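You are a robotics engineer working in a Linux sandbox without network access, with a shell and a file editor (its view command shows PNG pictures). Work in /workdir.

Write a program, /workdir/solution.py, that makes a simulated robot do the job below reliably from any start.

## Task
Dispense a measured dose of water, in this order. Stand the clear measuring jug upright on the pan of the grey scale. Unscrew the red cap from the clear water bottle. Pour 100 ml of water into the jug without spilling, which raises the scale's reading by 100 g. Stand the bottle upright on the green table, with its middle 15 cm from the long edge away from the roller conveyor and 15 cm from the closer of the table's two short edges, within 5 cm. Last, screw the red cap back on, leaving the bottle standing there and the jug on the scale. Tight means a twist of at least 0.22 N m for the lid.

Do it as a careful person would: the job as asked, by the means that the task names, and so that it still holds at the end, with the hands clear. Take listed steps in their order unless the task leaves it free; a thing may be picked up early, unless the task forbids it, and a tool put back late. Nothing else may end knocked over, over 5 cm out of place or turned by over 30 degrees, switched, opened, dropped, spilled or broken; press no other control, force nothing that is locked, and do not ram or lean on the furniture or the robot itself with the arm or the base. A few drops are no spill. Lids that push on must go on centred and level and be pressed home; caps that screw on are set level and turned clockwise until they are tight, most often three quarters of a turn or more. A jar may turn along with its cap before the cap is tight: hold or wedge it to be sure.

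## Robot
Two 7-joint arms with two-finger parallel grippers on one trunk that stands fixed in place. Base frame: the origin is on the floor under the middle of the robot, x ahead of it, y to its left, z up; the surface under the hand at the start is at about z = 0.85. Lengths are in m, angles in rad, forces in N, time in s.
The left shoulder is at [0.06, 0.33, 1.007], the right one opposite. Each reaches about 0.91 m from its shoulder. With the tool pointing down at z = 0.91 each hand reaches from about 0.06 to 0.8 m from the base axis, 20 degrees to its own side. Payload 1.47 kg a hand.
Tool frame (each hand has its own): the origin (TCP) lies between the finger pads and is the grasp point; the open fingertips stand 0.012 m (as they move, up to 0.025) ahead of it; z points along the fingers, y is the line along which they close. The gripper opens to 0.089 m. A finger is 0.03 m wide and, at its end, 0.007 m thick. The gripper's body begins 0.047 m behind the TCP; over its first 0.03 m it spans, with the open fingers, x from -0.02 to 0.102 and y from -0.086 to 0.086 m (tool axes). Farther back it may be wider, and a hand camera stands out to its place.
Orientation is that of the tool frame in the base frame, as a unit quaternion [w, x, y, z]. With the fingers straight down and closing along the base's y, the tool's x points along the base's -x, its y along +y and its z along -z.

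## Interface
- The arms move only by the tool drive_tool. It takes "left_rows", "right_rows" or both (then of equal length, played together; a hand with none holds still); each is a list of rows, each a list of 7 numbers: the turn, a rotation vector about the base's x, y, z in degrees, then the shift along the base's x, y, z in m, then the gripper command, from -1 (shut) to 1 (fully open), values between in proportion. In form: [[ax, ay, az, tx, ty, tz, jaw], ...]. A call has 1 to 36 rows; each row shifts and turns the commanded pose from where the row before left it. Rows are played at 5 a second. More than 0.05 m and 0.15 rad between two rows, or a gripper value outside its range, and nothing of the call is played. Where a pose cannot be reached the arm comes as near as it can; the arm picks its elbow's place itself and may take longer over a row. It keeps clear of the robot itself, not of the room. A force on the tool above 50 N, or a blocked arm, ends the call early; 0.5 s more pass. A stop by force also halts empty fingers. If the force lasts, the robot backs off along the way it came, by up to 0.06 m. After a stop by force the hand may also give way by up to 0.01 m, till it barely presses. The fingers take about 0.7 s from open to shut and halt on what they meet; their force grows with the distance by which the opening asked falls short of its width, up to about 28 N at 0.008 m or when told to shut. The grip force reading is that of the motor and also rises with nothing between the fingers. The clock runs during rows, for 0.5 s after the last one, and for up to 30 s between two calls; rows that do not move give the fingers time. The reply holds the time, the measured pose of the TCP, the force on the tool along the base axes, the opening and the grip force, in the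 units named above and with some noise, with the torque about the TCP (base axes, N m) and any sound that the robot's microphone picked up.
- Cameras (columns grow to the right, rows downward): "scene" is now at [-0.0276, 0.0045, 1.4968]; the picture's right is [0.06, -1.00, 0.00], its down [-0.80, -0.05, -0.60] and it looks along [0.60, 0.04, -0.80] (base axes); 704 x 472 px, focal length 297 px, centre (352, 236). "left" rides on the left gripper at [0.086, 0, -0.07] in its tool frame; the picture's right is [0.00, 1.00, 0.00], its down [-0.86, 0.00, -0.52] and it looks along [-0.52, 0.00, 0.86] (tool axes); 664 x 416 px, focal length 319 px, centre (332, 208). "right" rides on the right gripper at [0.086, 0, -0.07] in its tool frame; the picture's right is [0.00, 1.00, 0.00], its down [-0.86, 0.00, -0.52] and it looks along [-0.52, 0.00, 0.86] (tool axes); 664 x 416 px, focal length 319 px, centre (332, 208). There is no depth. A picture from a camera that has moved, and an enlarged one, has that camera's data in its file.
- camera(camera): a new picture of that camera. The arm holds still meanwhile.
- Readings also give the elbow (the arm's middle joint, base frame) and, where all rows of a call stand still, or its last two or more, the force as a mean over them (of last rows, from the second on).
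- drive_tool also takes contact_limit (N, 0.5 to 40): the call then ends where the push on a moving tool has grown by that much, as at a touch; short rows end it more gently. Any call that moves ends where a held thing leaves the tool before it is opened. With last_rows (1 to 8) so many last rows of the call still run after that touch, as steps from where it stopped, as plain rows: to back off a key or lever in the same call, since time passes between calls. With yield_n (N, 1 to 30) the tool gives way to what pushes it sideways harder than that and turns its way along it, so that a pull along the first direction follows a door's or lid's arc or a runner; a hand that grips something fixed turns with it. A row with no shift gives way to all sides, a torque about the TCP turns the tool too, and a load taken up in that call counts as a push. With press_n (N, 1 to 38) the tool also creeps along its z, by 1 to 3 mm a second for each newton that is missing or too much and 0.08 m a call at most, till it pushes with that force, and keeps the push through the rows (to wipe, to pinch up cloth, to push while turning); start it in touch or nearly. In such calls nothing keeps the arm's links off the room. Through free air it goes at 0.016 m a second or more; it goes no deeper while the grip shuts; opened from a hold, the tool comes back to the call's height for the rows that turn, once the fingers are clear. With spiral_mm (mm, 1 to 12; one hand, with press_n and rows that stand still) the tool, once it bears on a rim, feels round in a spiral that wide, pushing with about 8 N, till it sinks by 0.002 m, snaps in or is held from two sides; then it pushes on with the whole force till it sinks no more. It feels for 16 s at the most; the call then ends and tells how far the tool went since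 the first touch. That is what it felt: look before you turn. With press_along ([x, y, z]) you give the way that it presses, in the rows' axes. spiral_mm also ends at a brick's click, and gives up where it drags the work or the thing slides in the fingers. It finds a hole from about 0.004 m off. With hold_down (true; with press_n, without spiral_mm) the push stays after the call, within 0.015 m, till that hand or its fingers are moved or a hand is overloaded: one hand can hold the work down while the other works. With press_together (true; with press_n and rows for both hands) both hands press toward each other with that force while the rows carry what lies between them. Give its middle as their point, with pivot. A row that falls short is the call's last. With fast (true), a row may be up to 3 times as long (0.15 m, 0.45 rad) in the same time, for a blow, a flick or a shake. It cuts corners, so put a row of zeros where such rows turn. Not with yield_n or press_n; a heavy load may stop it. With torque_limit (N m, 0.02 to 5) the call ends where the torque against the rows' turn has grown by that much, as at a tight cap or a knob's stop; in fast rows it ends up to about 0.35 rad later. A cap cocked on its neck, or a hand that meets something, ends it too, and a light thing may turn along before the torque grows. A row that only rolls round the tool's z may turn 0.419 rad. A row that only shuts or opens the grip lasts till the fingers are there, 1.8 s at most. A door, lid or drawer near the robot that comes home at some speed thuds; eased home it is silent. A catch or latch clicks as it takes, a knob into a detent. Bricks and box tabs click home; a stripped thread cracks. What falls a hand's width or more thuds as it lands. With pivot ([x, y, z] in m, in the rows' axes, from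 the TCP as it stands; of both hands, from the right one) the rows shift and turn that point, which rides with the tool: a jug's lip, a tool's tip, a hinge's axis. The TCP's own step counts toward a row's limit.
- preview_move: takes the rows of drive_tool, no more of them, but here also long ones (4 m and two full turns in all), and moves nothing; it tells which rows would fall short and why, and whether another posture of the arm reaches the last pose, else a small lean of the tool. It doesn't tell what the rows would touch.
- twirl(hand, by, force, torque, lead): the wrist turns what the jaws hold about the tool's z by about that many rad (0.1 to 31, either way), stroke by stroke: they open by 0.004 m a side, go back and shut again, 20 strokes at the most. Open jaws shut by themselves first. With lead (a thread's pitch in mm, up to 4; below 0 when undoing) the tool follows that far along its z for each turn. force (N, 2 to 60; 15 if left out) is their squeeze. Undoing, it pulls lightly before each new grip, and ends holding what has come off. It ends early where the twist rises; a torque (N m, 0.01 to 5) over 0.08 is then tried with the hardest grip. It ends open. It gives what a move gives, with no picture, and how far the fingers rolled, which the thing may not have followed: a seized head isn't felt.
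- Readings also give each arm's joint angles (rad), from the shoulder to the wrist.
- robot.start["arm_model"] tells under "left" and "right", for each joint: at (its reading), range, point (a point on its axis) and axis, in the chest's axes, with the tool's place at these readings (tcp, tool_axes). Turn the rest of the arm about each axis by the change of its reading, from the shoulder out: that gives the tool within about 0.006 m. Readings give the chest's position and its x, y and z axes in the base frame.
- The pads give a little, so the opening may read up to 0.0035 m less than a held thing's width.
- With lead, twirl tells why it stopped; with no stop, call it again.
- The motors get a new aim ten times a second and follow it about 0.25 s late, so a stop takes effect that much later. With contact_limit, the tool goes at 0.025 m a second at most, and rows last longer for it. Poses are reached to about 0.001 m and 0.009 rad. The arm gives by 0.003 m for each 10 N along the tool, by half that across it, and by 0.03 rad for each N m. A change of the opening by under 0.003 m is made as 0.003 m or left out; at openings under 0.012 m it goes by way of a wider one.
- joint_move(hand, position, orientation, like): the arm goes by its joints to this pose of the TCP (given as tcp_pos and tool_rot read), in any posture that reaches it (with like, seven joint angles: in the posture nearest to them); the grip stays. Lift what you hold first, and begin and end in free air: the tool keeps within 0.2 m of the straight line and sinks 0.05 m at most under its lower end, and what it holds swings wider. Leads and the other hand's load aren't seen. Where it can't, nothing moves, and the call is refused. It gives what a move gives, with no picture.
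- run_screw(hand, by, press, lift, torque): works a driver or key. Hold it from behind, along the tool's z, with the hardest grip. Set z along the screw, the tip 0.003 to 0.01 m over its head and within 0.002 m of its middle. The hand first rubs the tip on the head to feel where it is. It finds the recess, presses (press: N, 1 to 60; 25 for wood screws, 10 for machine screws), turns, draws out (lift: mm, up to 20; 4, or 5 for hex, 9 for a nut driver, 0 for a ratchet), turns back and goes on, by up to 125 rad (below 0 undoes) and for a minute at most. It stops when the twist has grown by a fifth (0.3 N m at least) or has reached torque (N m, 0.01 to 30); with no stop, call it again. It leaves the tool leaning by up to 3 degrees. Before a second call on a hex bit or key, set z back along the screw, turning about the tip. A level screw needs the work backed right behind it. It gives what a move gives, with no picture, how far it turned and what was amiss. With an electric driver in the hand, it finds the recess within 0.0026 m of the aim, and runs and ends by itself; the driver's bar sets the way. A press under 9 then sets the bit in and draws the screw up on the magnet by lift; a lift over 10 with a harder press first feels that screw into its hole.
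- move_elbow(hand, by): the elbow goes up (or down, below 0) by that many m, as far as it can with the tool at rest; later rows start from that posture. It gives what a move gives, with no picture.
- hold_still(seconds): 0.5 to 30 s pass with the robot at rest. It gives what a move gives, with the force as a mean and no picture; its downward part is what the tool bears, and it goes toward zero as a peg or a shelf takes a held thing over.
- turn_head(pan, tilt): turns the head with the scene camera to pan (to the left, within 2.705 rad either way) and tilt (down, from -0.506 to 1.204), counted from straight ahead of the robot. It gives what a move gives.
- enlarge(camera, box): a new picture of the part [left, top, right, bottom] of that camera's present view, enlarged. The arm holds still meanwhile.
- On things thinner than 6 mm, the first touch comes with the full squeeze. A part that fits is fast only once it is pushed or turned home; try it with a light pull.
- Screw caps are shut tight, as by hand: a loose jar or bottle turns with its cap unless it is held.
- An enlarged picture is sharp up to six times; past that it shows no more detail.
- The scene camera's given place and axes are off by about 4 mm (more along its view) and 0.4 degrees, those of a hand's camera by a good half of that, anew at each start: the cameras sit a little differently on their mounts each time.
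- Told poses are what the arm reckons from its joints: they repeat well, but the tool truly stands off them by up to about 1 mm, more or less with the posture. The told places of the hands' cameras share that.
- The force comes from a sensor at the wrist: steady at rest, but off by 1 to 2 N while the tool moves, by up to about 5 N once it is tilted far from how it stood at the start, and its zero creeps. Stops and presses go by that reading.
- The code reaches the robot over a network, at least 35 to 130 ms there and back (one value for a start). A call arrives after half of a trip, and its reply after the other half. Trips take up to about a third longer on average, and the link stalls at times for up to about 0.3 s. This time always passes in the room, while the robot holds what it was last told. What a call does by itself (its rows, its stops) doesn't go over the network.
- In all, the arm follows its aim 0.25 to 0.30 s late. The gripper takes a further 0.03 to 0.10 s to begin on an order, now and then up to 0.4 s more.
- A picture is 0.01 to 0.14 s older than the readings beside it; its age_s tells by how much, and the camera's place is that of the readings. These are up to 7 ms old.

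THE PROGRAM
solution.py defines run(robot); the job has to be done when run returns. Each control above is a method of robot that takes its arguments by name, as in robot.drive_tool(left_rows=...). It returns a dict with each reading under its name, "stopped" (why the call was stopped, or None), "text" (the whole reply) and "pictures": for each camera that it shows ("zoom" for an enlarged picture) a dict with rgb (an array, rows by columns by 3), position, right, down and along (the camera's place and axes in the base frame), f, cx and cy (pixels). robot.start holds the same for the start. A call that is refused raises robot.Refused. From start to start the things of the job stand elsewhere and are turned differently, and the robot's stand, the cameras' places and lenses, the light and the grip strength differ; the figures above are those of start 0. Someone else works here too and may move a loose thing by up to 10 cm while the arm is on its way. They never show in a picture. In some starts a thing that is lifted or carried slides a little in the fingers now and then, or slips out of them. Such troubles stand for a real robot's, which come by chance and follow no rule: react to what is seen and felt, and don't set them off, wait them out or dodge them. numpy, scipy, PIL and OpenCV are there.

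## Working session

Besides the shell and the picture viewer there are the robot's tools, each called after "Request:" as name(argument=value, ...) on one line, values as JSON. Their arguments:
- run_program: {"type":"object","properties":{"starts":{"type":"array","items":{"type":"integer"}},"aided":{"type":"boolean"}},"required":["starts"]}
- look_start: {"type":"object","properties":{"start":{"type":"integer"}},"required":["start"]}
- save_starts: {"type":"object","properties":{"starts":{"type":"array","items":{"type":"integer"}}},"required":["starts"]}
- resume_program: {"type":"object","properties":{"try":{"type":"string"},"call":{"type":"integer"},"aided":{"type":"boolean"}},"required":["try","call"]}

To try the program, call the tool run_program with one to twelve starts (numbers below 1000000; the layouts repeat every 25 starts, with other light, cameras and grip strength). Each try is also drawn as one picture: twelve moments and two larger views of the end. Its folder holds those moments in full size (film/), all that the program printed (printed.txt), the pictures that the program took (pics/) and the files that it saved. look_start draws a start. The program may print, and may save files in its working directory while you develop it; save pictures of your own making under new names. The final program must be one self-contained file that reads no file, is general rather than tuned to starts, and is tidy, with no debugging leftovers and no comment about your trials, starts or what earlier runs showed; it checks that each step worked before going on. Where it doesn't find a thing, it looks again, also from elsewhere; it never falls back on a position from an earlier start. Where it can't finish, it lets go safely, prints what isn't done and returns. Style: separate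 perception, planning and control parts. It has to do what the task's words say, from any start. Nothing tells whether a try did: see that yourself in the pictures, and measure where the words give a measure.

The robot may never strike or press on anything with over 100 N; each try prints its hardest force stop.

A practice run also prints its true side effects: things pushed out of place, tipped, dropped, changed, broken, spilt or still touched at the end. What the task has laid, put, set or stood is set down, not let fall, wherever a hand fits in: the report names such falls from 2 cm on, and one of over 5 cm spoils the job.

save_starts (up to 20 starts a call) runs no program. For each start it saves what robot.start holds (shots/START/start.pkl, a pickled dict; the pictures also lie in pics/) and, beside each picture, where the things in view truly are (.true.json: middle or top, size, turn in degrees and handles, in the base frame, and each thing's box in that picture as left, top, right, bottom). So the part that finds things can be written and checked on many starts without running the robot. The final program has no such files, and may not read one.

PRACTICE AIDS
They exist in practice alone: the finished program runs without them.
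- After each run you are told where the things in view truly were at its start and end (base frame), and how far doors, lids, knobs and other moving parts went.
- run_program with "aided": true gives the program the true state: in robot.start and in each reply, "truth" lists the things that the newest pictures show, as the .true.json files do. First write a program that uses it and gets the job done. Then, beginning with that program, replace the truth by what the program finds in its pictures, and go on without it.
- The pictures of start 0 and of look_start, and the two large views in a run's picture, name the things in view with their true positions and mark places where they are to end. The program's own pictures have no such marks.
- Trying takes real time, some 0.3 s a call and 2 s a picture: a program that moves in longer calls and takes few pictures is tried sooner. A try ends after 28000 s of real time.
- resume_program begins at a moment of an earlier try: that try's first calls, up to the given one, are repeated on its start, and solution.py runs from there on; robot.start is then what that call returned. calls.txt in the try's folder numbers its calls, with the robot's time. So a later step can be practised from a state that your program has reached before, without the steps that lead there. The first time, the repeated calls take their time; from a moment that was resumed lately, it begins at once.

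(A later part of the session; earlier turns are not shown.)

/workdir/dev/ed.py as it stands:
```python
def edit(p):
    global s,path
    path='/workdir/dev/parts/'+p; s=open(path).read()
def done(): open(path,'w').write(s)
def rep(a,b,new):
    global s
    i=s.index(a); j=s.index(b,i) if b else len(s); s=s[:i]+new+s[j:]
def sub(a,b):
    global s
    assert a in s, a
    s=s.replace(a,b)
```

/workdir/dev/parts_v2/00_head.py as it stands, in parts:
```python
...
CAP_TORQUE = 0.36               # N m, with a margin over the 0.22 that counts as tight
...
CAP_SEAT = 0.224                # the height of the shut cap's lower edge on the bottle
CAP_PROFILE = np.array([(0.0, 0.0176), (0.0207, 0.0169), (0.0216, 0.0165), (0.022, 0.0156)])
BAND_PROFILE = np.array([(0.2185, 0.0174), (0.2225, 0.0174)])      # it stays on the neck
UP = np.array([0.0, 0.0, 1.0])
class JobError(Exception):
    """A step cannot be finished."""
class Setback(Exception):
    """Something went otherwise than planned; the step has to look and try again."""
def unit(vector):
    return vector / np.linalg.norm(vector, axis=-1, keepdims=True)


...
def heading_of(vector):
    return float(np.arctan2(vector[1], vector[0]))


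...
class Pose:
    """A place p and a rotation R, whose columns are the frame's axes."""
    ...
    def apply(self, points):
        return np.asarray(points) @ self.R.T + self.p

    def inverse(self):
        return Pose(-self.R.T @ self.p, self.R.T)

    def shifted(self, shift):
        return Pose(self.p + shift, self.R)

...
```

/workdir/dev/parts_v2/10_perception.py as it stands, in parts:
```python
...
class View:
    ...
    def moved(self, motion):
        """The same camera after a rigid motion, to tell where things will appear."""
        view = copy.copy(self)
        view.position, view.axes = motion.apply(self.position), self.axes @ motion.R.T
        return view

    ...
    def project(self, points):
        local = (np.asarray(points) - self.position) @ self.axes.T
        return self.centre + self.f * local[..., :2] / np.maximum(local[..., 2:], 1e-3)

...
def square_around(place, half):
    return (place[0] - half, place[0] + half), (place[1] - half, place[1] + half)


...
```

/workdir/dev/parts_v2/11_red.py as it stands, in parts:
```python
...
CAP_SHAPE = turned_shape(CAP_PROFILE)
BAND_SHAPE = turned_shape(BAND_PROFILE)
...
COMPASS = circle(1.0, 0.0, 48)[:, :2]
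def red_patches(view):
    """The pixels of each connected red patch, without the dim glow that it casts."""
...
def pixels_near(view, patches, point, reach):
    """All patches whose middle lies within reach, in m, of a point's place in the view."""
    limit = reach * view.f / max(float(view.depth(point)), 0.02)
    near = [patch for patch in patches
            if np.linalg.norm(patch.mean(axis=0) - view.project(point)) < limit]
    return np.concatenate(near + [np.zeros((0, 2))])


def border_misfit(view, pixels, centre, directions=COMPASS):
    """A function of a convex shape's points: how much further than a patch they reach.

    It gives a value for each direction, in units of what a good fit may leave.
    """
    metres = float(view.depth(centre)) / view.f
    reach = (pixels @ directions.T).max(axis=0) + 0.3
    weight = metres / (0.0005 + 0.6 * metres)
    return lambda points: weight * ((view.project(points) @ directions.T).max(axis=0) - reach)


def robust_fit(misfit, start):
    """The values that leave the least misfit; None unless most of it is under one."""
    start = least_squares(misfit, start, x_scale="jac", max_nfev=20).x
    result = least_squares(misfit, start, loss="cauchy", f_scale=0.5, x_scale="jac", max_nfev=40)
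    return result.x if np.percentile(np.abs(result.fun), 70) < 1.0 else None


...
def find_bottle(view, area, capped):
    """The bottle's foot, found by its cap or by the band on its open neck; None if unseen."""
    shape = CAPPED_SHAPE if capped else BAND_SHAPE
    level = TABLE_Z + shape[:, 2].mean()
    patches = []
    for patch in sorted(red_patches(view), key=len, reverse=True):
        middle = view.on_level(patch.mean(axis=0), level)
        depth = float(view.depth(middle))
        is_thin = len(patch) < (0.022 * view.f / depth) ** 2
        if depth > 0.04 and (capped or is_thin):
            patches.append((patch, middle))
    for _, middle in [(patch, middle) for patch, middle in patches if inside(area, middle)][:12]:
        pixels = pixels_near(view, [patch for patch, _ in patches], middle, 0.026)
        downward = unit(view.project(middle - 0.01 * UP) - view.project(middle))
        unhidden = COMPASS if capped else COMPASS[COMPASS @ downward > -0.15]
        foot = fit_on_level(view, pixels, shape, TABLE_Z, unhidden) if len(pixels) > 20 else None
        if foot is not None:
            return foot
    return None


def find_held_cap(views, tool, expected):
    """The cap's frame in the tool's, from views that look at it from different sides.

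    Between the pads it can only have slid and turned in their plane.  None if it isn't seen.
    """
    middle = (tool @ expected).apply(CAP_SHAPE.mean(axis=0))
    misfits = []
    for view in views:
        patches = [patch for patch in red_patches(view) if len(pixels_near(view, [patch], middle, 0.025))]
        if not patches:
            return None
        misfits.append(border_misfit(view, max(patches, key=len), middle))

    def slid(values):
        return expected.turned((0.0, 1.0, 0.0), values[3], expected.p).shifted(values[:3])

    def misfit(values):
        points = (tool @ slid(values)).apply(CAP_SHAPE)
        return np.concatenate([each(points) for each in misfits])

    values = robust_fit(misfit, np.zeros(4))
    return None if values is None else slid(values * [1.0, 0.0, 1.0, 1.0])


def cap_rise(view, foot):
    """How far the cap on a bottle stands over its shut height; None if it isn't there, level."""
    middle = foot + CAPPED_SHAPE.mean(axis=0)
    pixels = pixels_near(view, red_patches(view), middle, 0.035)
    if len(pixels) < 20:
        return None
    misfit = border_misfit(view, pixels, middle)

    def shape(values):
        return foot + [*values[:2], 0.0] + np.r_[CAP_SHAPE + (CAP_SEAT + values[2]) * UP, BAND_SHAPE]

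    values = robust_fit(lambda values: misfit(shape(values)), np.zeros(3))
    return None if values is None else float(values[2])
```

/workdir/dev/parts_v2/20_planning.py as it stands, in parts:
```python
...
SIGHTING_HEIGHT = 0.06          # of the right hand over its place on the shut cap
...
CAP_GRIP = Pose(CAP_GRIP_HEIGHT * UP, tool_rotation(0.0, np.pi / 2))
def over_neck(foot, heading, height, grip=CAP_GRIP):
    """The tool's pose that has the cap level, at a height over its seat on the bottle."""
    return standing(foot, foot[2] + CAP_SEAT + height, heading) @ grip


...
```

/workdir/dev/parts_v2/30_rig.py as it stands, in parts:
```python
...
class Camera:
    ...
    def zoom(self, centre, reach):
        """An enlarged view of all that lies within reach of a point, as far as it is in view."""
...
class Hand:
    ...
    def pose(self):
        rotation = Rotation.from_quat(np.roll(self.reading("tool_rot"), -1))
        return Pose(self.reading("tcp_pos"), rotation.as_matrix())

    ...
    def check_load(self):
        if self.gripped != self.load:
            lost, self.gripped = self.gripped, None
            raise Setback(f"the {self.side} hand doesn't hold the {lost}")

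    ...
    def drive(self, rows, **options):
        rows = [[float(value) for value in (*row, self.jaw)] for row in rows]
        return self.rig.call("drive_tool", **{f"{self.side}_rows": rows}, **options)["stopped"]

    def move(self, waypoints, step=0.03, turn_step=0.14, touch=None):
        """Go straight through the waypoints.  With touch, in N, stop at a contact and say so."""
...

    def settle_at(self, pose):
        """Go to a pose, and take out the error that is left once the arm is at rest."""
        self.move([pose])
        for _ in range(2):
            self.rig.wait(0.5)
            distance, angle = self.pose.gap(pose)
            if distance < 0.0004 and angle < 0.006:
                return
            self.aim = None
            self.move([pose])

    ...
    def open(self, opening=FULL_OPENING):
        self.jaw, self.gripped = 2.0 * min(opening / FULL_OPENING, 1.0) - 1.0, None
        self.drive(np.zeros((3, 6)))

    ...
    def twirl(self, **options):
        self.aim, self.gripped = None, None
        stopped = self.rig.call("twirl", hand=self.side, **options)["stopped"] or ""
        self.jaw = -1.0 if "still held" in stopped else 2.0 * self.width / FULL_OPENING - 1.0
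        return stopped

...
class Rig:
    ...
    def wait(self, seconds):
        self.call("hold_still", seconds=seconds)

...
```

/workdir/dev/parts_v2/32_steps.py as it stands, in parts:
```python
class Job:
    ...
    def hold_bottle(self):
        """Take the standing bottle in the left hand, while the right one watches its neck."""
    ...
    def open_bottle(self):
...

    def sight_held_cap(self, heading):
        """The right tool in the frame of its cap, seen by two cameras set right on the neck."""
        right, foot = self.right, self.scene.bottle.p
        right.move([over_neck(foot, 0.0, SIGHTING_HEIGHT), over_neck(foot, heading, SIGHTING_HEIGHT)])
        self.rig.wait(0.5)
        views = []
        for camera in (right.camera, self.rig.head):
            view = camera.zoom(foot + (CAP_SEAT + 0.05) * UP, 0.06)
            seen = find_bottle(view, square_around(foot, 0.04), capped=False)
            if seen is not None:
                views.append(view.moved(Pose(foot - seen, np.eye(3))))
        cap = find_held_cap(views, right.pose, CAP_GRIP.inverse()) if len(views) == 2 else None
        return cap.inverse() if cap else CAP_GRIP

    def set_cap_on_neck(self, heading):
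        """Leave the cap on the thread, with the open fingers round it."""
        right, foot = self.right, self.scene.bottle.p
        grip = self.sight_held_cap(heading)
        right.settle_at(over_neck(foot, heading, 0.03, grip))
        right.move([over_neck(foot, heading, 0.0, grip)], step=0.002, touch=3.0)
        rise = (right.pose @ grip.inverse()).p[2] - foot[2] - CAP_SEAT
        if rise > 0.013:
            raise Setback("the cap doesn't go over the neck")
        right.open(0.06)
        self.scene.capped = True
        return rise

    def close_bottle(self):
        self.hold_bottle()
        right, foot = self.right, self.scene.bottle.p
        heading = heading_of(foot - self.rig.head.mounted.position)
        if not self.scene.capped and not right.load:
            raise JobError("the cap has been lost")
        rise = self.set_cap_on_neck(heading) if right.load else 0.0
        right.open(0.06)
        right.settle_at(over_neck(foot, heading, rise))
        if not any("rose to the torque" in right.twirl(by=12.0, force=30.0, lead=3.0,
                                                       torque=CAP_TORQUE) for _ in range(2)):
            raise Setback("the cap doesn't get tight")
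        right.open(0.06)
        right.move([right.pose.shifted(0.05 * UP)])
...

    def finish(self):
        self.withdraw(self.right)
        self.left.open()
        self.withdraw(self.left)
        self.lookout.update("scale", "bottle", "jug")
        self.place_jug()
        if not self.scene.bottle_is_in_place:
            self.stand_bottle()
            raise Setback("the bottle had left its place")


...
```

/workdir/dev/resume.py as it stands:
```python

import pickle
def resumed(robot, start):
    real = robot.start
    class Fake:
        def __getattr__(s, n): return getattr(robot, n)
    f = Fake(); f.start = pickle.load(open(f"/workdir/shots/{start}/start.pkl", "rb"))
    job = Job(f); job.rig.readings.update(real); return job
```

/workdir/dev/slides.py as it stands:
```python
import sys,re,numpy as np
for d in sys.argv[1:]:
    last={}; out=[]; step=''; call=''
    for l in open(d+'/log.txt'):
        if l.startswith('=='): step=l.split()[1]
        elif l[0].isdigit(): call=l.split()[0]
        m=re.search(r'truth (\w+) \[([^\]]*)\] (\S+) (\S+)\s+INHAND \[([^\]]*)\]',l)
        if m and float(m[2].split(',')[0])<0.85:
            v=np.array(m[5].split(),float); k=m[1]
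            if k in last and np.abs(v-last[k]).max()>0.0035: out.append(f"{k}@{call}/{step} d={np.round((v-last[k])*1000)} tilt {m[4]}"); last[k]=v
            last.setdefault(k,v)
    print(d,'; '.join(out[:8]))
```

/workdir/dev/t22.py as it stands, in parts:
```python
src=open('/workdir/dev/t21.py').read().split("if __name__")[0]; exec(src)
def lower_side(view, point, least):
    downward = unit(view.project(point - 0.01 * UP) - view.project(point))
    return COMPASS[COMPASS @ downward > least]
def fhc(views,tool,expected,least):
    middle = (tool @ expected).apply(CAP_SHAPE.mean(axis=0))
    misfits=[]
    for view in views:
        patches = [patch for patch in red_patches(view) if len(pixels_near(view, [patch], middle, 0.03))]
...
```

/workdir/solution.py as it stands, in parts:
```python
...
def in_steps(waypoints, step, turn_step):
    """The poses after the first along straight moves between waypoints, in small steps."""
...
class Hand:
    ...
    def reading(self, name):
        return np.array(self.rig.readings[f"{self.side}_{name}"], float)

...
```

```bash
cd /workdir; cat > /tmp/e.py <<'EOF'
exec(open('/workdir/dev/ed.py').read())
edit('11_red.py')
sub('''def border_misfit(view''','''def lower_side(view, point, least):
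    """The directions in a picture that have at least that share of the way down at a point."""
    downward = unit(view.project(point - 0.01 * UP) - view.project(point))
    return COMPASS[COMPASS @ downward > least]


def border_misfit(view''')
sub('''        downward = unit(view.project(middle - 0.01 * UP) - view.project(middle))
        unhidden = COMPASS if capped else COMPASS[COMPASS @ downward > -0.15]
''','''        unhidden = COMPASS if capped else lower_side(view, middle, -0.15)
''')
rep('def find_held_cap','def cap_rise','''def find_held_cap(views, expected):
    """The pose of a cap that has slid in the fingers, by its lower edge; None if unseen.

    The views have to look at it from different sides.
    """
    points = expected.apply(CAP_SHAPE)
    middle = points.mean(axis=0)
    misfits = []
    for view in views:
        near = [patch for patch in red_patches(view)
                if len(pixels_near(view, [patch], middle, 0.03))]
        if not near:
            return None
        misfits.append(border_misfit(view, max(near, key=len), middle,
                                     lower_side(view, middle, 0.6)))
    slide = robust_fit(lambda shift: np.concatenate([each(points + shift) for each in misfits]),
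                       np.zeros(3))
    return None if slide is None else expected.shifted(slide)


''')
sub('''        return foot + [*values[:2], 0.0] + np.r_[CAP_SHAPE + (CAP_SEAT + values[2]) * UP, BAND_SHAPE]
''','''        x, y, rise = values
        return foot + [x, y, 0.0] + np.r_[CAP_SHAPE + (CAP_SEAT + rise) * UP, BAND_SHAPE]
''')
done()
edit('30_rig.py')
sub('''    def settle_at(self''','''    def feel_in(self):
        """Press lightly and feel round until what is held sinks onto its counterpart."""
        self.aim = None
        self.drive(np.zeros((5, 6)), press_n=6.0, spiral_mm=4.0)
        self.check_load()

    def settle_at(self''')
done()
edit('32_steps.py')
rep('    def sight_held_cap','    def finish','''    def sight_held_cap(self, heading):
        """The right tool in the frame of its cap, seen by two cameras set right on the neck."""
        right, foot = self.right, self.scene.bottle.p
        right.move([over_neck(foot, angle, SIGHTING_HEIGHT) for angle in (0.0, heading)])
        self.rig.wait(0.5)
        views = []
        for camera in (right.camera, self.rig.head):
            view = camera.zoom(foot + (CAP_SEAT + 0.05) * UP, 0.06)
            seen = find_bottle(view, square_around(foot, 0.04), capped=False)
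            if seen is not None:
                views.append(view.moved(Pose(foot - seen, np.eye(3))))
        cap = find_held_cap(views, right.pose @ CAP_GRIP.inverse()) if len(views) == 2 else None
        return cap.inverse() @ right.pose if cap else CAP_GRIP

    def set_cap_on_neck(self, heading):
        """Bring the cap down over the neck, and let go once it rests on the thread."""
        right, foot = self.right, self.scene.bottle.p
        grip = self.sight_held_cap(heading)
        right.settle_at(over_neck(foot, heading, 0.03, grip))
        if not right.move([over_neck(foot, heading, -0.02, grip)], step=0.002, touch=3.0):
            raise Setback("the cap finds no neck")
        right.feel_in()
        if (right.pose @ grip.inverse()).p[2] - foot[2] - CAP_SEAT > 0.012:
            raise Setback("the cap doesn't go over the neck")
        right.open(0.06)
        self.scene.capped = True

    def cap_is_seated(self):
        foot = self.scene.bottle.p
        rises = (cap_rise(camera.zoom(foot + CAP_SEAT * UP, 0.05), foot)
                 for camera in (self.rig.head, self.right.camera))
        return any(rise is not None and rise < 0.002 for rise in rises)

    def close_bottle(self):
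        if not self.scene.capped and not self.right.load:
            raise JobError("the cap has been lost")
        self.hold_bottle()
        right, foot = self.right, self.scene.bottle.p
        heading = heading_of(foot - self.rig.head.mounted.position)
        if right.load:
            self.set_cap_on_neck(heading)
        right.open(0.06)
        right.settle_at(over_neck(foot, heading, CAP_REST))
        if not any("rose to the torque" in right.twirl(by=12.0, force=30.0, lead=3.0,
                                                       torque=CAP_TORQUE) for _ in range(2)):
            raise Setback("the cap doesn't get tight")
        right.open(0.06)
        right.move([right.pose.shifted(0.05 * UP)])
        self.rig.wait(0.5)
        if not self.cap_is_seated():
            self.open_bottle()
            raise Setback("the cap had got tight before it was down")

''')
done()
edit('00_head.py')
sub('''CAP_PROFILE = ''','''CAP_REST = 0.004                # how much higher it rests before it is turned
CAP_PROFILE = ''')
done()
EOF
python /tmp/e.py; dev/build.sh dev
```

```text
2032 solution.py
```

Request:
run_program(starts=[100,101,102,103,104,105,106,107,108,109,110,111], aided=true)

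```text
start 100: the program ran to its end; ended at 350 s after 339 calls; force stops 0; side effects: none; picture: runs/021_start100/film.png
truly, at the start (base frame, m): measuring jug middle [0.284, 0.101, 0.922], turned 89.0 degrees; kitchen scale pan top [0.6, -0.048, 0.868], turned 180.0 degrees; deionised water bottle middle [0.43, -0.115, 0.971], turned 109.0 degrees; deburring table top [0.4, 0.08, 0.85], turned 180.0 degrees; lid middle [0.43, -0.115, 1.085], turned 109.0 degrees
truly, at the end (base frame, m): measuring jug middle [0.618, -0.032, 0.94], turned 35.0 degrees; kitchen scale pan top [0.6, -0.048, 0.868], turned 180.0 degrees; deionised water bottle middle [0.394, -0.243, 0.971], turned 100.0 degrees; deburring table top [0.4, 0.08, 0.85], turned 180.0 degrees; lid middle [0.394, -0.243, 1.086], turned -7.0 degrees; silver tube sample middle [0.441, 0.348, 0.87], turned -83.0 degrees; silver tube sample middle [0.48, 0.443, 0.87], turned -92.0 degrees
truly, parts that move: kitchen scale tare button slides from 0 (shut) to 2 (open) mm: -0 at the start, -0 to -0 on the way, -0 at the end; abrasive disc turns from 0 (shut) to 360 (open) degrees: 0 at the start, 0 to 0 on the way, 0 at the end
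Poured 99 g.
All steps are done.

start 101: the program ran to its end; ended at 358 s after 295 calls; force stops 0; side effects: none; picture: runs/021_start101/film.png
truly, at the start (base frame, m): measuring jug middle [0.405, 0.214, 0.922], turned -88.0 degrees; kitchen scale pan top [0.65, 0.052, 0.868], turned 180.0 degrees; deionised water bottle middle [0.386, -0.193, 0.971], turned 4.0 degrees; deburring table top [0.45, 0.18, 0.85], turned 180.0 degrees; lid middle [0.386, -0.193, 1.085], turned 4.0 degrees; kitchen scale tare button middle [0.595, 0.156, 0.869], slid to -0.0 (shut 0.0, open 0.002)
truly, at the end (base frame, m): measuring jug middle [0.659, 0.045, 0.94], turned -30.0 degrees; kitchen scale pan top [0.65, 0.052, 0.868], turned 180.0 degrees; deionised water bottle middle [0.435, -0.153, 0.971], turned 10.0 degrees; deburring table top [0.45, 0.18, 0.85], turned 180.0 degrees; lid middle [0.435, -0.153, 1.086], turned -99.0 degrees
truly, parts that move: kitchen scale tare button slides from 0 (shut) to 2 (open) mm: -0 at the start, -0 to -0 on the way, -0 at the end; abrasive disc turns from 0 (shut) to 360 (open) degrees: 0 at the start, 0 to 0 on the way, 0 at the end; deburrer switch turns from 0 (shut) to 60 (open) degrees: 0 at the start, 0 to 0 on the way, 0 at the end
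Poured 104 g.
All steps are done.

start 102: the program ran to its end; ended at 384 s after 289 calls; force stops 0; side effects: none; picture: runs/021_start102/film.png
truly, at the start (base frame, m): measuring jug middle [0.405, 0.158, 0.922], turned 120.0 degrees; kitchen scale pan top [0.65, -0.048, 0.868], turned 180.0 degrees; deionised water bottle middle [0.457, -0.281, 0.971], turned 160.0 degrees; deburring table top [0.45, 0.08, 0.85], turned 180.0 degrees; lid middle [0.457, -0.281, 1.085], turned 160.0 degrees; kitchen scale tare button middle [0.595, 0.056, 0.869], slid to -0.0 (shut 0.0, open 0.002); silver tube sample middle [0.491, 0.348, 0.87], turned -83.0 degrees; kitchen scale middle [0.65, -0.03, 0.859], turned 180.0 degrees
truly, at the end (base frame, m): measuring jug middle [0.637, -0.046, 0.94], turned 150.0 degrees; kitchen scale pan top [0.65, -0.048, 0.868], turned 180.0 degrees; deionised water bottle middle [0.44, -0.256, 0.971], turned 160.0 degrees; deburring table top [0.45, 0.08, 0.85], turned 180.0 degrees; lid middle [0.44, -0.256, 1.086], turned 43.0 degrees
truly, parts that move: kitchen scale tare button slides from 0 (shut) to 2 (open) mm: -0 at the start, -0 to -0 on the way, -0 at the end; abrasive disc turns from 0 (shut) to 360 (open) degrees: 0 at the start, 0 to 0 on the way, 0 at the end; deburrer switch turns from 0 (shut) to 60 (open) degrees: 0 at the start, 0 to 0 on the way, 0 at the end
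Trying again: the jug has been moved.
Poured 101 g.
All steps are done.

start 103: the program ran to its end; ended at 401 s after 287 calls; force stops 0; side effects: none; picture: runs/021_start103/film.png
truly, at the start (base frame, m): measuring jug middle [0.497, 0.177, 0.898], turned 137.0 degrees; kitchen scale pan top [0.65, 0.002, 0.868], turned 180.0 degrees; deionised water bottle middle [0.441, -0.013, 0.971], turned -136.0 degrees; deburring table top [0.45, 0.13, 0.85], turned 180.0 degrees; lid middle [0.441, -0.013, 1.085], turned -136.0 degrees; silver tube sample middle [0.491, 0.398, 0.87], turned -83.0 degrees; kitchen scale tare button middle [0.595, 0.106, 0.869], slid to -0.0 (shut 0.0, open 0.002)
truly, at the end (base frame, m): measuring jug middle [0.664, -0.003, 0.94], turned -45.0 degrees; kitchen scale pan top [0.65, 0.002, 0.868], turned 180.0 degrees; deionised water bottle middle [0.437, -0.197, 0.971], turned -151.0 degrees; deburring table top [0.45, 0.13, 0.85], turned 180.0 degrees; lid middle [0.437, -0.197, 1.086], turned 118.0 degrees
truly, parts that move: kitchen scale tare button slides from 0 (shut) to 2 (open) mm: -0 at the start, -0 to -0 on the way, -0 at the end; abrasive disc turns from 0 (shut) to 360 (open) degrees: 0 at the start, 0 to 0 on the way, 0 at the end; deburrer switch turns from 0 (shut) to 60 (open) degrees: 0 at the start, 0 to 0 on the way, 0 at the end
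Poured 99 g.
All steps are done.

start 104: the program ran to its end; ended at 342 s after 337 calls; force stops 0; side effects: none; picture: runs/021_start104/film.png
truly, at the start (base frame, m): measuring jug middle [0.423, 0.158, 0.922], turned -60.0 degrees; kitchen scale pan top [0.7, 0.002, 0.868], turned 180.0 degrees; deionised water bottle middle [0.491, -0.1, 0.971], turned 99.0 degrees; deburring table top [0.5, 0.13, 0.85], turned 180.0 degrees; lid middle [0.491, -0.1, 1.085], turned 99.0 degrees; kitchen scale tare button middle [0.645, 0.106, 0.869], slid to -0.0 (shut 0.0, open 0.002)
truly, at the end (base frame, m): measuring jug middle [0.706, -0.006, 0.94], turned -48.0 degrees; kitchen scale pan top [0.7, 0.002, 0.868], turned 180.0 degrees; deionised water bottle middle [0.481, -0.201, 0.971], turned 84.0 degrees; deburring table top [0.5, 0.13, 0.85], turned 180.0 degrees; lid middle [0.481, -0.201, 1.086], turned -11.0 degrees
truly, parts that move: kitchen scale tare button slides from 0 (shut) to 2 (open) mm: -0 at the start, -0 to -0 on the way, -0 at the end; abrasive disc turns from 0 (shut) to 360 (open) degrees: 0 at the start, 0 to 0 on the way, 0 at the end; deburrer switch turns from 0 (shut) to 60 (open) degrees: 0 at the start, 0 to 0 on the way, 0 at the end
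Poured 99 g.
All steps are done.

start 105: the program ran to its end; ended at 353 s after 344 calls; force stops 0; side effects: none; picture: runs/021_start105/film.png
truly, at the start (base frame, m): measuring jug middle [0.38, 0.174, 0.922], turned 24.0 degrees; kitchen scale pan top [0.65, 0.002, 0.868], turned 180.0 degrees; deionised water bottle middle [0.458, -0.206, 0.971], turned 74.0 degrees; deburring table top [0.45, 0.13, 0.85], turned -180.0 degrees; lid middle [0.458, -0.206, 1.085], turned 74.0 degrees; kitchen scale tare button middle [0.595, 0.106, 0.869], slid to -0.0 (shut 0.0, open 0.002)
truly, at the end (base frame, m): measuring jug middle [0.658, 0.002, 0.94], turned 13.0 degrees; kitchen scale pan top [0.65, 0.002, 0.868], turned -180.0 degrees; deionised water bottle middle [0.434, -0.201, 0.971], turned 75.0 degrees; deburring table top [0.45, 0.13, 0.85], turned -180.0 degrees; lid middle [0.434, -0.201, 1.086], turned -32.0 degrees
truly, parts that move: kitchen scale tare button slides from 0 (shut) to 2 (open) mm: -0 at the start, -0 to -0 on the way, -0 at the end; abrasive disc turns from 0 (shut) to 360 (open) degrees: 0 at the start, 0 to 0 on the way, 0 at the end
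Poured 99 g.
All steps are done.

start 106: the program ran to its end; ended at 376 s after 292 calls; force stops 0; side effects: none; picture: runs/021_start106/film.png
truly, at the start (base frame, m): measuring jug middle [0.451, 0.164, 0.922], turned -12.0 degrees; kitchen scale pan top [0.65, 0.052, 0.868], turned 180.0 degrees; deionised water bottle middle [0.48, -0.088, 0.971], turned -25.0 degrees; deburring table top [0.45, 0.18, 0.85], turned -180.0 degrees; lid middle [0.48, -0.088, 1.085], turned -25.0 degrees
truly, at the end (base frame, m): measuring jug middle [0.661, 0.045, 0.94], turned -16.0 degrees; kitchen scale pan top [0.65, 0.052, 0.868], turned 180.0 degrees; deionised water bottle middle [0.438, -0.152, 0.971], turned -36.0 degrees; deburring table top [0.45, 0.18, 0.85], turned -180.0 degrees; lid middle [0.438, -0.152, 1.086], turned -133.0 degrees
truly, parts that move: kitchen scale tare button slides from 0 (shut) to 2 (open) mm: -0 at the start, -0 to -0 on the way, -0 at the end; abrasive disc turns from 0 (shut) to 360 (open) degrees: 0 at the start, 0 to 0 on the way, 0 at the end; deburrer switch turns from 0 (shut) to 60 (open) degrees: 0 at the start, 0 to 0 on the way, 0 at the end
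Trying again: the jug has been moved.
Poured 107 g.
All steps are done.

start 107: the program ran to its end; ended at 376 s after 283 calls; force stops 0; side effects: none; picture: runs/021_start107/film.png
truly, at the start (base frame, m): measuring jug middle [0.582, 0.245, 0.922], turned -95.0 degrees; kitchen scale pan top [0.65, 0.002, 0.868], turned 180.0 degrees; deionised water bottle middle [0.474, -0.086, 0.971], turned 178.0 degrees; deburring table top [0.45, 0.13, 0.85], turned 180.0 degrees; lid middle [0.474, -0.086, 1.085], turned 178.0 degrees; kitchen scale tare button middle [0.595, 0.106, 0.869], slid to -0.0 (shut 0.0, open 0.002); silver tube sample middle [0.491, 0.398, 0.87], turned -83.0 degrees
truly, at the end (base frame, m): measuring jug middle [0.638, -0.008, 0.94], turned -149.0 degrees; kitchen scale pan top [0.65, 0.002, 0.868], turned 180.0 degrees; deionised water bottle middle [0.441, -0.206, 0.971], turned 169.0 degrees; deburring table top [0.45, 0.13, 0.85], turned 180.0 degrees; lid middle [0.441, -0.206, 1.086], turned 70.0 degrees
truly, parts that move: kitchen scale tare button slides from 0 (shut) to 2 (open) mm: -0 at the start, -0 to -0 on the way, -0 at the end; abrasive disc turns from 0 (shut) to 360 (open) degrees: 0 at the start, 0 to 0 on the way, 0 at the end; deburrer switch turns from 0 (shut) to 60 (open) degrees: 0 at the start, 0 to 0 on the way, 0 at the end
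Poured 108 g.
All steps are done.

start 108: the program ran to its end; ended at 329 s after 335 calls; force stops 0; side effects: none; picture: runs/021_start108/film.png
truly, at the start (base frame, m): measuring jug middle [0.385, 0.075, 0.922], turned 89.0 degrees; kitchen scale pan top [0.6, 0.002, 0.868], turned 180.0 degrees; deionised water bottle middle [0.449, -0.227, 0.971], turned 60.0 degrees; deburring table top [0.4, 0.13, 0.85], turned -180.0 degrees; lid middle [0.449, -0.227, 1.085], turned 60.0 degrees; kitchen scale tare button middle [0.545, 0.106, 0.869], slid to -0.0 (shut 0.0, open 0.002); kitchen scale middle [0.6, 0.02, 0.859], turned 180.0 degrees
truly, at the end (base frame, m): measuring jug middle [0.62, 0.015, 0.94], turned 36.0 degrees; kitchen scale pan top [0.6, 0.002, 0.868], turned 180.0 degrees; deionised water bottle middle [0.397, -0.201, 0.971], turned 57.0 degrees; deburring table top [0.4, 0.13, 0.85], turned -180.0 degrees; lid middle [0.397, -0.201, 1.086], turned -52.0 degrees; silver tube sample middle [0.441, 0.398, 0.87], turned -83.0 degrees; silver tube sample middle [0.48, 0.493, 0.87], turned -92.0 degrees
truly, parts that move: kitchen scale tare button slides from 0 (shut) to 2 (open) mm: -0 at the start, -0 to -0 on the way, -0 at the end; abrasive disc turns from 0 (shut) to 360 (open) degrees: 0 at the start, 0 to 0 on the way, 0 at the end; deburrer switch turns from 0 (shut) to 60 (open) degrees: 0 at the start, 0 to 0 on the way, 0 at the end
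Poured 100 g.
All steps are done.

start 109: the program ran to its end; ended at 367 s after 283 calls; force stops 0; side effects: none; picture: runs/021_start109/film.png
truly, at the start (base frame, m): measuring jug middle [0.414, 0.248, 0.922], turned -140.0 degrees; kitchen scale pan top [0.65, 0.002, 0.868], turned 180.0 degrees; deionised water bottle middle [0.452, 0.013, 0.971], turned 45.0 degrees; deburring table top [0.45, 0.13, 0.85], turned 180.0 degrees; lid middle [0.452, 0.013, 1.085], turned 45.0 degrees; kitchen scale tare button middle [0.595, 0.106, 0.869], slid to -0.0 (shut 0.0, open 0.002); silver tube sample middle [0.491, 0.398, 0.87], turned -83.0 degrees; kitchen scale middle [0.65, 0.02, 0.859], turned 180.0 degrees
truly, at the end (base frame, m): measuring jug middle [0.638, 0.002, 0.94], turned 178.0 degrees; kitchen scale pan top [0.65, 0.002, 0.868], turned 180.0 degrees; deionised water bottle middle [0.438, -0.198, 0.971], turned 23.0 degrees; deburring table top [0.45, 0.13, 0.85], turned 180.0 degrees; lid middle [0.438, -0.198, 1.086], turned -63.0 degrees
truly, parts that move: kitchen scale tare button slides from 0 (shut) to 2 (open) mm: -0 at the start, -0 to -0 on the way, -0 at the end; abrasive disc turns from 0 (shut) to 360 (open) degrees: 0 at the start, 0 to 0 on the way, 0 at the end; deburrer switch turns from 0 (shut) to 60 (open) degrees: 0 at the start, 0 to 0 on the way, 0 at the end
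Poured 102 g.
All steps are done.

start 110: the program ran to its end; ended at 357 s after 240 calls; force stops 0; side effects: none; picture: runs/021_start110/film.png
truly, at the start (base frame, m): measuring jug middle [0.523, 0.226, 0.922], turned 4.0 degrees; kitchen scale pan top [0.7, -0.048, 0.868], turned 180.0 degrees; deionised water bottle middle [0.494, -0.309, 0.971], turned -81.0 degrees; deburring table top [0.5, 0.08, 0.85], turned 180.0 degrees; lid middle [0.494, -0.309, 1.085], turned -81.0 degrees; kitchen scale tare button middle [0.645, 0.056, 0.869], slid to -0.0 (shut 0.0, open 0.002)
truly, at the end (base frame, m): measuring jug middle [0.712, -0.047, 0.94], turned 15.0 degrees; kitchen scale pan top [0.7, -0.048, 0.868], turned 180.0 degrees; deionised water bottle middle [0.488, -0.26, 0.971], turned -81.0 degrees; deburring table top [0.5, 0.08, 0.85], turned 180.0 degrees; lid middle [0.488, -0.26, 1.086], turned 168.0 degrees
truly, parts that move: kitchen scale tare button slides from 0 (shut) to 2 (open) mm: -0 at the start, -0 to -0 on the way, -0 at the end; deburrer switch turns from 0 (shut) to 60 (open) degrees: 0 at the start, 0 to 0 on the way, 0 at the end; abrasive disc turns from 0 (shut) to 360 (open) degrees: 0 at the start, 0 to 0 on the way, 0 at the end
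Poured 102 g.
All steps are done.

start 111: the program ran to its end; ended at 107 s after 75 calls; force stops 0; side effects: jug tipped; picture: runs/021_start111/film.png
truly, at the start (base frame, m): measuring jug middle [0.398, 0.229, 0.922], turned -55.0 degrees; kitchen scale pan top [0.65, 0.052, 0.868], turned 180.0 degrees; deionised water bottle middle [0.433, -0.089, 0.971], turned 61.0 degrees; deburring table top [0.45, 0.18, 0.85], turned -180.0 degrees; lid middle [0.433, -0.089, 1.085], turned 60.0 degrees; kitchen scale tare button middle [0.595, 0.156, 0.869], slid to -0.0 (shut 0.0, open 0.002)
truly, at the end (base frame, m): measuring jug middle [0.58, 0.059, 0.913], turned -81.0 degrees; kitchen scale pan top [0.68, 0.042, 0.868], turned 171.0 degrees; deionised water bottle middle [0.433, -0.089, 0.971], turned 61.0 degrees; deburring table top [0.45, 0.18, 0.85], turned -180.0 degrees; lid middle [0.433, -0.089, 1.085], turned 60.0 degrees
truly, parts that move: kitchen scale tare button slides from 0 (shut) to 2 (open) mm: -0 at the start, -0 to -0 on the way, -0 at the end; abrasive disc turns from 0 (shut) to 360 (open) degrees: 0 at the start, 0 to 0 on the way, 0 at the end; deburrer switch turns from 0 (shut) to 60 (open) degrees: 0 at the start, 0 to 0 on the way, 0 at the end
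Trying again: the scale has been moved.
Stopped: the jug is nowhere to be seen. Not done: stand the jug on the scale; unscrew the cap; pour the water; stand the bottle in its place; screw the cap on; clear the hands.
```

```bash
cd /workdir; sed -n '/== pinch_jug/,$p' runs/021_start111/log.txt | sed 's/ q\[[^]]*\]//' | cut -c1-260 | head -70
```

```text
== pinch_jug
13 t=23.0 joint_move hand=left | [0.4215, 0.297, 1.1932] F[0.4, 0.1, 0.2] T[-0.02, 0.06, 0.0] w0.0888
14 t=24.1 hold_still seconds=0.5 L F[0.2, 0.1, 0.2] T[-0.01, 0.02, 0.01] R F[0.2, -0.1, 0.0]
15 t=25.7 drive_tool left_rows=3 | [0.4216, 0.297, 1.1937] F[0.3, 0.2, 0.2] T[-0.02, 0.05, -0.01] w0.0414
16 t=None enlarge camera=scene box=[323, 121, 482, 280]
    find_bottle -> [ 0.4375 -0.0906  0.85  ]
17 t=32.8 drive_tool left_rows=17 contact_limit=4.0 | [0.4222, 0.2968, 1.0305] F[0.0, 0.1, 0.2] T[-0.01, 0.0, 0.02] w0.0414
18 t=33.9 hold_still seconds=0.5 L F[-0.1, 0.0, 0.4] T[0.01, 0.0, 0.02] R F[0.3, -0.2, 0.0]
19 t=None camera camera=left
    find_upright_jug -> S(P([0.3908 0.2407 0.85  ] z[0. 0. 1.] yaw -57 tilt 0) q=0.69)
20 t=34.9 drive_tool left_rows=1 | [0.4197, 0.2946, 1.0308] F[0.2, 0.0, 0.2] T[-0.01, 0.03, 0.0] w0.0414
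21 t=37.9 drive_tool left_rows=12 contact_limit=4.0 | [0.4255, 0.2853, 0.9713] F[0.2, -0.1, 0.1] T[0.0, 0.03, 0.01] w0.0414
22 t=39.7 drive_tool left_rows=4 | [0.4258, 0.2848, 0.9713] F[0.0, 0.0, 0.1] T[0.09, -0.01, 0.0] w0.0059
      truth jug [0.403, 0.228, 0.923] -50.0 1  INHAND [0.0077 0.0557 0.0541]
23 t=None camera camera=left
24 t=None enlarge camera=scene box=[161, 202, 302, 342]
    refit_pinched_jug -> S(P([0.3962 0.241  0.85  ] z[0. 0. 1.] yaw -54 tilt 0) q=0.49)
== pinch_jug -> <<run_path>.Hand object at 0x7fef4a492270>
== carry_jug
25 t=48.3 drive_tool left_rows=36 | [0.6779, 0.0992, 1.0115] F[-1.8, 1.1, 2.2] T[-0.09, 0.44, -0.13] w0.0056
      truth jug [0.609, 0.052, 0.944] -59.0 41  INHAND [-0.0474  0.0704  0.0658]
      truth pan [0.68, 0.042, 0.868] 171.0 None 
26 t=None enlarge camera=scene box=[272, 153, 378, 259]
    find_scale -> S(P([0.6643 0.0638 0.85  ] z[0. 0. 1.] yaw 81 tilt 0) q=0.42)
27 t=None camera camera=scene
    find_scale -> S(P([0.6898 0.0604 0.85  ] z[0. 0. 1.] yaw 81 tilt 0) q=0.55)
28 t=None enlarge camera=scene box=[277, 146, 381, 249]
    find_scale -> S(P([0.6885 0.0604 0.85  ] z[0. 0. 1.] yaw 81 tilt 0) q=0.68)
== exception in carry_jug Setback('the scale has been moved')
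== exception in place_jug Setback('the scale has been moved')
== clear_up
== free_hands
29 t=52.3 drive_tool right_rows=3 | [0.2798, -0.46, 1.2699] F[0.0, -0.2, -0.1] T[0.03, 0.0, 0.0] w0.0888
== withdraw
30 t=55.2 drive_tool left_rows=16 contact_limit=3.0 | [0.679, 0.1, 0.9777] F[-0.2, -0.1, 1.9] T[-0.26, 0.18, -0.04] w0.0085 {'stopped': "stopped in row 11 (left hand): the force on the tool changed by as much as was asked; the commanded pose now lies on the ro
      truth jug [0.602, 0.046, 0.932] -69.0 48  INHAND [-0.0484  0.0812  0.0446]
31 t=56.7 drive_tool left_rows=3 | [0.6791, 0.0997, 0.9767] F[0.1, 0.0, 0.1] T[0.02, 0.02, 0.0] w0.0414
      truth jug [0.58, 0.059, 0.913] -81.0 72 
== withdraw
32 t=59.4 drive_tool left_rows=10 | [0.5784, 0.1414, 1.1927] F[0.2, -0.2, -0.4] T[0.02, 0.03, 0.0] w0.0414
33 t=61.9 joint_move hand=left | [0.2799, 0.46, 1.2701] F[0.3, -0.1, 0.0] T[0.02, 0.05, 0.0] w0.0414
34 t=63.0 hold_still seconds=0.5 L F[0.3, 0.0, 0.0] T[0.0, 0.06, 0.01] R F[0.0, -0.1, -0.1]
35 t=None enlarge camera=scene box=[277, 146, 381, 250]
    find_scale -> S(P([0.6884 0.0605 0.85  ] z[0. 0. 1.] yaw 80 tilt 0) q=0.71)
36 t=None enlarge camera=scene box=[323, 121, 482, 280]
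    find_bottle -> [ 0.4375 -0.0906  0.85  ]
37 t=None enlarge camera=scene box=[273, 123, 388, 238]
    find_upright_jug -> S(P([0.6901 0.065  0.868 ] z[0. 0. 1.] yaw -159 tilt 0) q=0.25)
38 t=None enlarge camera=scene box=[137, 113, 348, 324]
    find_upright_jug -> S(P([0.6103 0.068  0.85  ] z[0. 0. 1.] yaw -121 tilt 0) q=0.37)
    find_lying_jug -> S(P([ 0.5994 -0.0482  0.8985] z[0.09 0.99 0.07] yaw 173 tilt 86) q=0.42)
39 t=None enlarge camera=scene box=[284, 147, 399, 262]
    find_lying_jug -> S(P([ 0.5983 -0.0482  0.8985] z[0.1  0.99 0.07] yaw 172 tilt 86) q=0.38)
40 t=None enlarge camera=scene box=[293, 113, 504, 324]
    find_upright_jug -> S(P([0.6108 0.0682 0.85  ] z[0. 0. 1.] yaw -121 tilt 0) q=0.38)
    find_lying_jug -> S(P([ 0.6323 -0.037   0.8985] z[-0.09  0.99  0.07] yaw -177 tilt 86) q=0.42)
41 t=None enlarge camera=scene box=[280, 142, 394, 256]
    find_lying_jug -> S(P([ 0.6006 -0.0481  0.8985] z[0.11 0.99 0.07] yaw 172 tilt 86) q=0.37)
42 t=70.1 turn_head pan=0.3 tilt=0.85
43 t=None camera camera=scene
44 t=None enlarge camera=scene box=[365, 127, 481, 243]
    find_upright_jug -> S(P([0.6877 0.0701 0.868 ] z[0. 0. 1.] yaw -152 tilt 0) q=0.24)
45 t=None enlarge camera=scene box=[229, 103, 433, 307]
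    find_upright_jug -> S(P([0.6076 0.0697 0.85  ] z[0. 0. 1.] yaw -121 tilt 0) q=0.35)
    find_lying_jug -> S(P([ 0.631  -0.0385  0.8985] z[-0.07  0.99  0.07] yaw -178 tilt 86) q=0.40)
46 t=None enlarge camera=scene box=[368, 148, 484, 263]
    find_lying_jug -> S(P([ 0.6236 -0.0493  0.8985] z[0.16 0.98 0.07] yaw 169 tilt 86) q=0.38)
47 t=None enlarge camera=scene box=[374, 127, 596, 350]
    find_upright_jug -> S(P([ 0.6418 -0.3375  0.85  ] z[0. 0. 1.] yaw -69 tilt 0) q=0.40)
    find_lying_jug -> S(P([ 0.6311 -0.0384  0.8985] z[-0.07  0.99  0.07] yaw -178 tilt 86) q=0.41)
```

View /workdir/runs/021_start111/film.png

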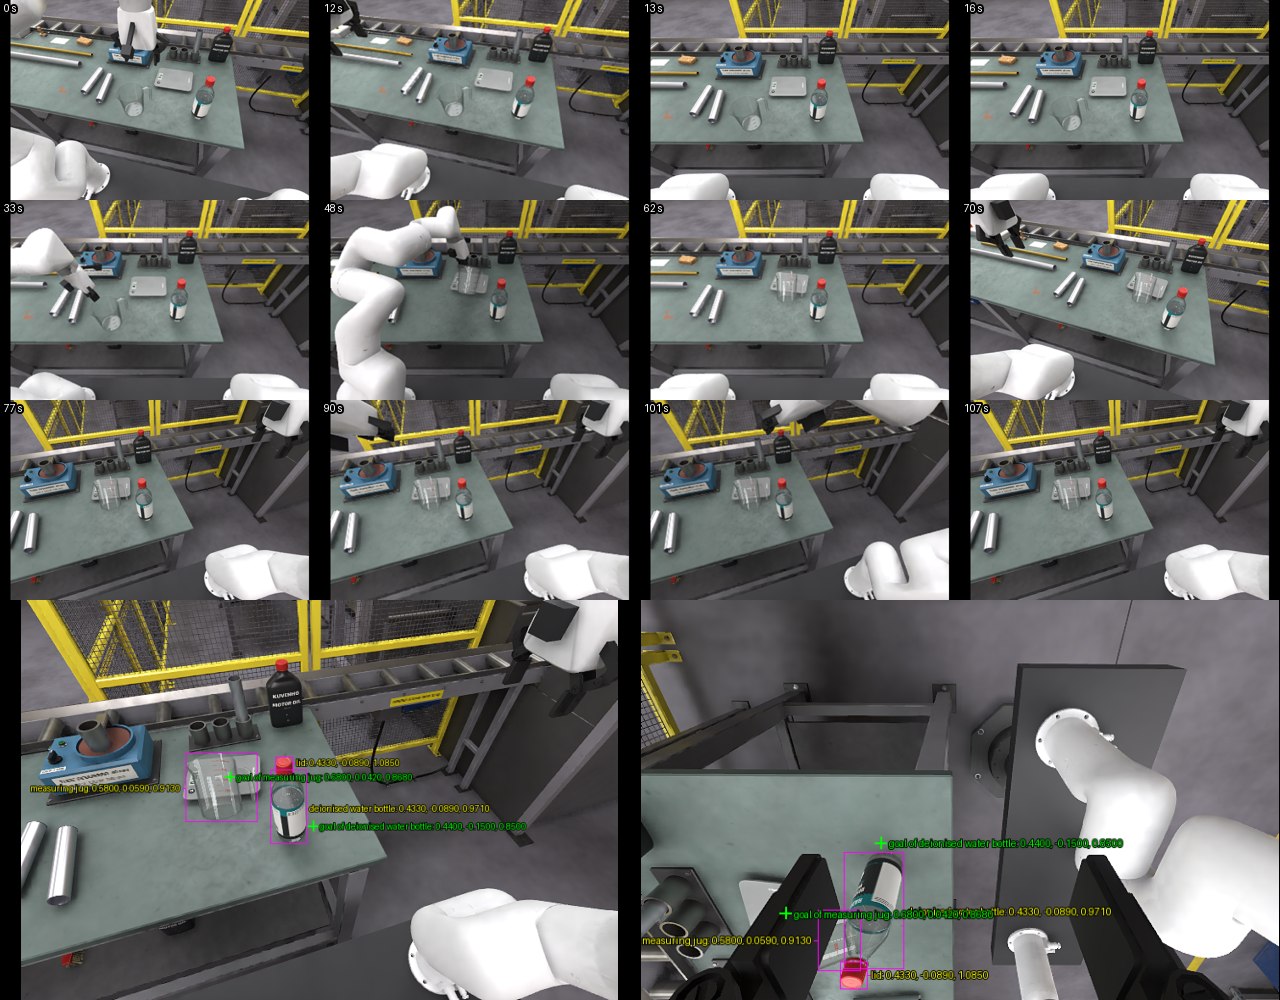

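```bash
cd /workdir; head -30 runs/021_start111/calls.txt | tail -8; cat > dev/x5.py <<'EOF'

def run(robot):
    job = resumed(robot, 11); rig, L = job.rig, job.left
    L.jaw = -1.0; L.gripped = "jug"
    p0 = L.pose
    way = [p0.shifted(0.04*UP), Pose(np.array([0.6779, 0.0992, 1.0115]), p0.R)]
    for pose in in_steps([p0] + way, 0.036, 1.0):
        L.move([pose], step=0.012)
        t = [x for x in rig.readings["truth"] if x["name"] == "measuring jug"][0]
        print(L.pose.p.round(3), t["centre"], t["yaw"], t["tilt"], L.pose.inverse().apply(np.array(t["centre"])).round(4), L.width, L.reading("ft_force"), L.reading("ft_torque"), L.reading("grip_force"))
EOF
cat dev/parts/*.py dev/resume.py dev/x5.py > solution.py; python dev/slides.py runs/021* 2>&1 | tail -40
```

```text
23 39.8 s camera
24 39.9 s enlarge
25 48.3 s drive_tool
26 48.4 s enlarge
27 48.7 s camera
28 50.9 s enlarge
29 52.3 s drive_tool
30 55.2 s drive_tool
runs/021_start100 
runs/021_start101 
runs/021_start102 
runs/021_start103 jug@44/pinch_jug d=[ 18. 100.   2.] tilt 1
runs/021_start104 cap@78/watch_scale d=[ 2.  2. -4.] tilt 34
runs/021_start105 
runs/021_start106 
runs/021_start107 
runs/021_start108 
runs/021_start109 cap@251/sight_held_cap d=[ 0. -1. -4.] tilt 1
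runs/021_start110 bottle@89/pour_a_run d=[4. 2. 1.] tilt 75; bottle@194/steady_grams d=[-4. -3. -1.] tilt 0; cap@205/sight_neck d=[ 1. -1. -4.] tilt 0
runs/021_start111 jug@25/carry_jug d=[-55.  15.  12.] tilt 41; jug@30/withdraw d=[ -1.  11. -21.] tilt 48
```

Request:
resume_program(try="021_start111", call=24, aided=true)

```text
start 111: the program ran to its end; ended at 53 s after 11 calls; force stops 0; side effects: jug tipped; jug is still touched; picture: runs/022_start111/film.png
truly, at the start (base frame, m): measuring jug middle [0.398, 0.229, 0.922], turned -55.0 degrees; kitchen scale pan top [0.65, 0.052, 0.868], turned 180.0 degrees; deionised water bottle middle [0.433, -0.089, 0.971], turned 61.0 degrees; deburring table top [0.45, 0.18, 0.85], turned -180.0 degrees; lid middle [0.433, -0.089, 1.085], turned 60.0 degrees; kitchen scale tare button middle [0.595, 0.156, 0.869], slid to -0.0 (shut 0.0, open 0.002)
truly, at the end (base frame, m): measuring jug middle [0.598, 0.062, 0.945], turned -69.0 degrees; kitchen scale pan top [0.667, 0.047, 0.868], turned 176.0 degrees; deionised water bottle middle [0.433, -0.089, 0.971], turned 61.0 degrees; deburring table top [0.45, 0.18, 0.85], turned -180.0 degrees; kitchen scale middle [0.668, 0.065, 0.859], turned 176.0 degrees; kitchen scale tare button middle [0.62, 0.155, 0.869], slid to -0.0 (shut 0.0, open 0.002); silver tube sample middle [0.89, -0.035, 0.958], turned 180.0 degrees; abrasive disc middle [0.83, 0.365, 0.949], turned to 0.0 degrees (shut 0.0, open 360.0); lid middle [0.433, -0.089, 1.085], turned 60.0 degrees; lid middle [0.92, -0.19, 1.065], turned -90.0 degrees; motor oil bottle middle [0.92, -0.19, 0.961], turned -90.0 degrees; silver tube sample middle [0.491, 0.448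, 0.87], turned -83.0 degrees
truly, parts that move: kitchen scale tare button slides from 0 (shut) to 2 (open) mm: -0 at the start, -0 to -0 on the way, -0 at the end; abrasive disc turns from 0 (shut) to 360 (open) degrees: 0 at the start, 0 to 0 on the way, 0 at the end; deburrer switch turns from 0 (shut) to 60 (open) degrees: 0 at the start, 0 to 0 on the way, 0 at the end
[0.426 0.285 0.992] [0.403, 0.228, 0.944] -50.0 1 [0.0079 0.0556 0.0532] 0.0059 [ 0.3 -0.1 -1.7] [0.08 0.   0.  ] 27.1
[0.425 0.285 1.011] [0.403, 0.228, 0.963] -50.0 1 [0.0084 0.0554 0.0537] 0.0056 [-0.1  0.  -1.5] [ 0.09 -0.04  0.  ] 27.4
[0.453 0.264 1.012] [0.43, 0.206, 0.922] -50.0 0 [0.0005 0.0539 0.0954] 0.0056 [ 0.3 -0.1 -0.1] [0.06 0.   0.  ] 0.0
[0.481 0.243 1.012] [0.458, 0.184, 0.923] -49.0 0 [0.002  0.0551 0.0947] 0.0048 [-0.3  0.2  2. ] [ 0.08  0.1  -0.03] 25.9
[0.508 0.223 1.012] [0.485, 0.164, 0.923] -49.0 0 [0.0013 0.0551 0.0947] 0.0048 [-0.7  0.7  2.5] [ 0.07  0.1  -0.02] 26.0
[0.536 0.202 1.012] [0.513, 0.143, 0.923] -49.0 0 [0.0015 0.0549 0.0949] 0.0048 [-0.8  0.4  2.1] [ 0.03  0.09 -0.03] 26.5
[0.564 0.182 1.012] [0.535, 0.121, 0.926] -50.0 5 [-0.      0.0593  0.0911] 0.0048 [-2.9  1.6  1.6] [ 0.18  0.38 -0.16] 26.6
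[0.59 0.16 1.01] [0.553, 0.097, 0.931] -51.0 12 [-0.0036  0.067   0.0848] 0.0052 [-3.3  1.1 -0.1] [ 0.13  0.46 -0.22] 27.2
[0.62  0.141 1.012] [0.565, 0.09, 0.931] -57.0 23 [-0.0265  0.0684  0.0825] 0.0044 [-2.2  1.3  1.4] [ 0.06  0.33 -0.1 ] 26.2
[0.648 0.12  1.012] [0.579, 0.075, 0.938] -62.0 34 [-0.0392  0.0721  0.0735] 0.0048 [-1.8  1.1  1. ] [-0.02  0.37 -0.11] 27.0
[0.676 0.099 1.013] [0.598, 0.062, 0.945] -69.0 43 [-0.0508  0.0719  0.0655] 0.0048 [-1.3  0.2  1.3] [-0.03  0.31 -0.04] 26.4
```

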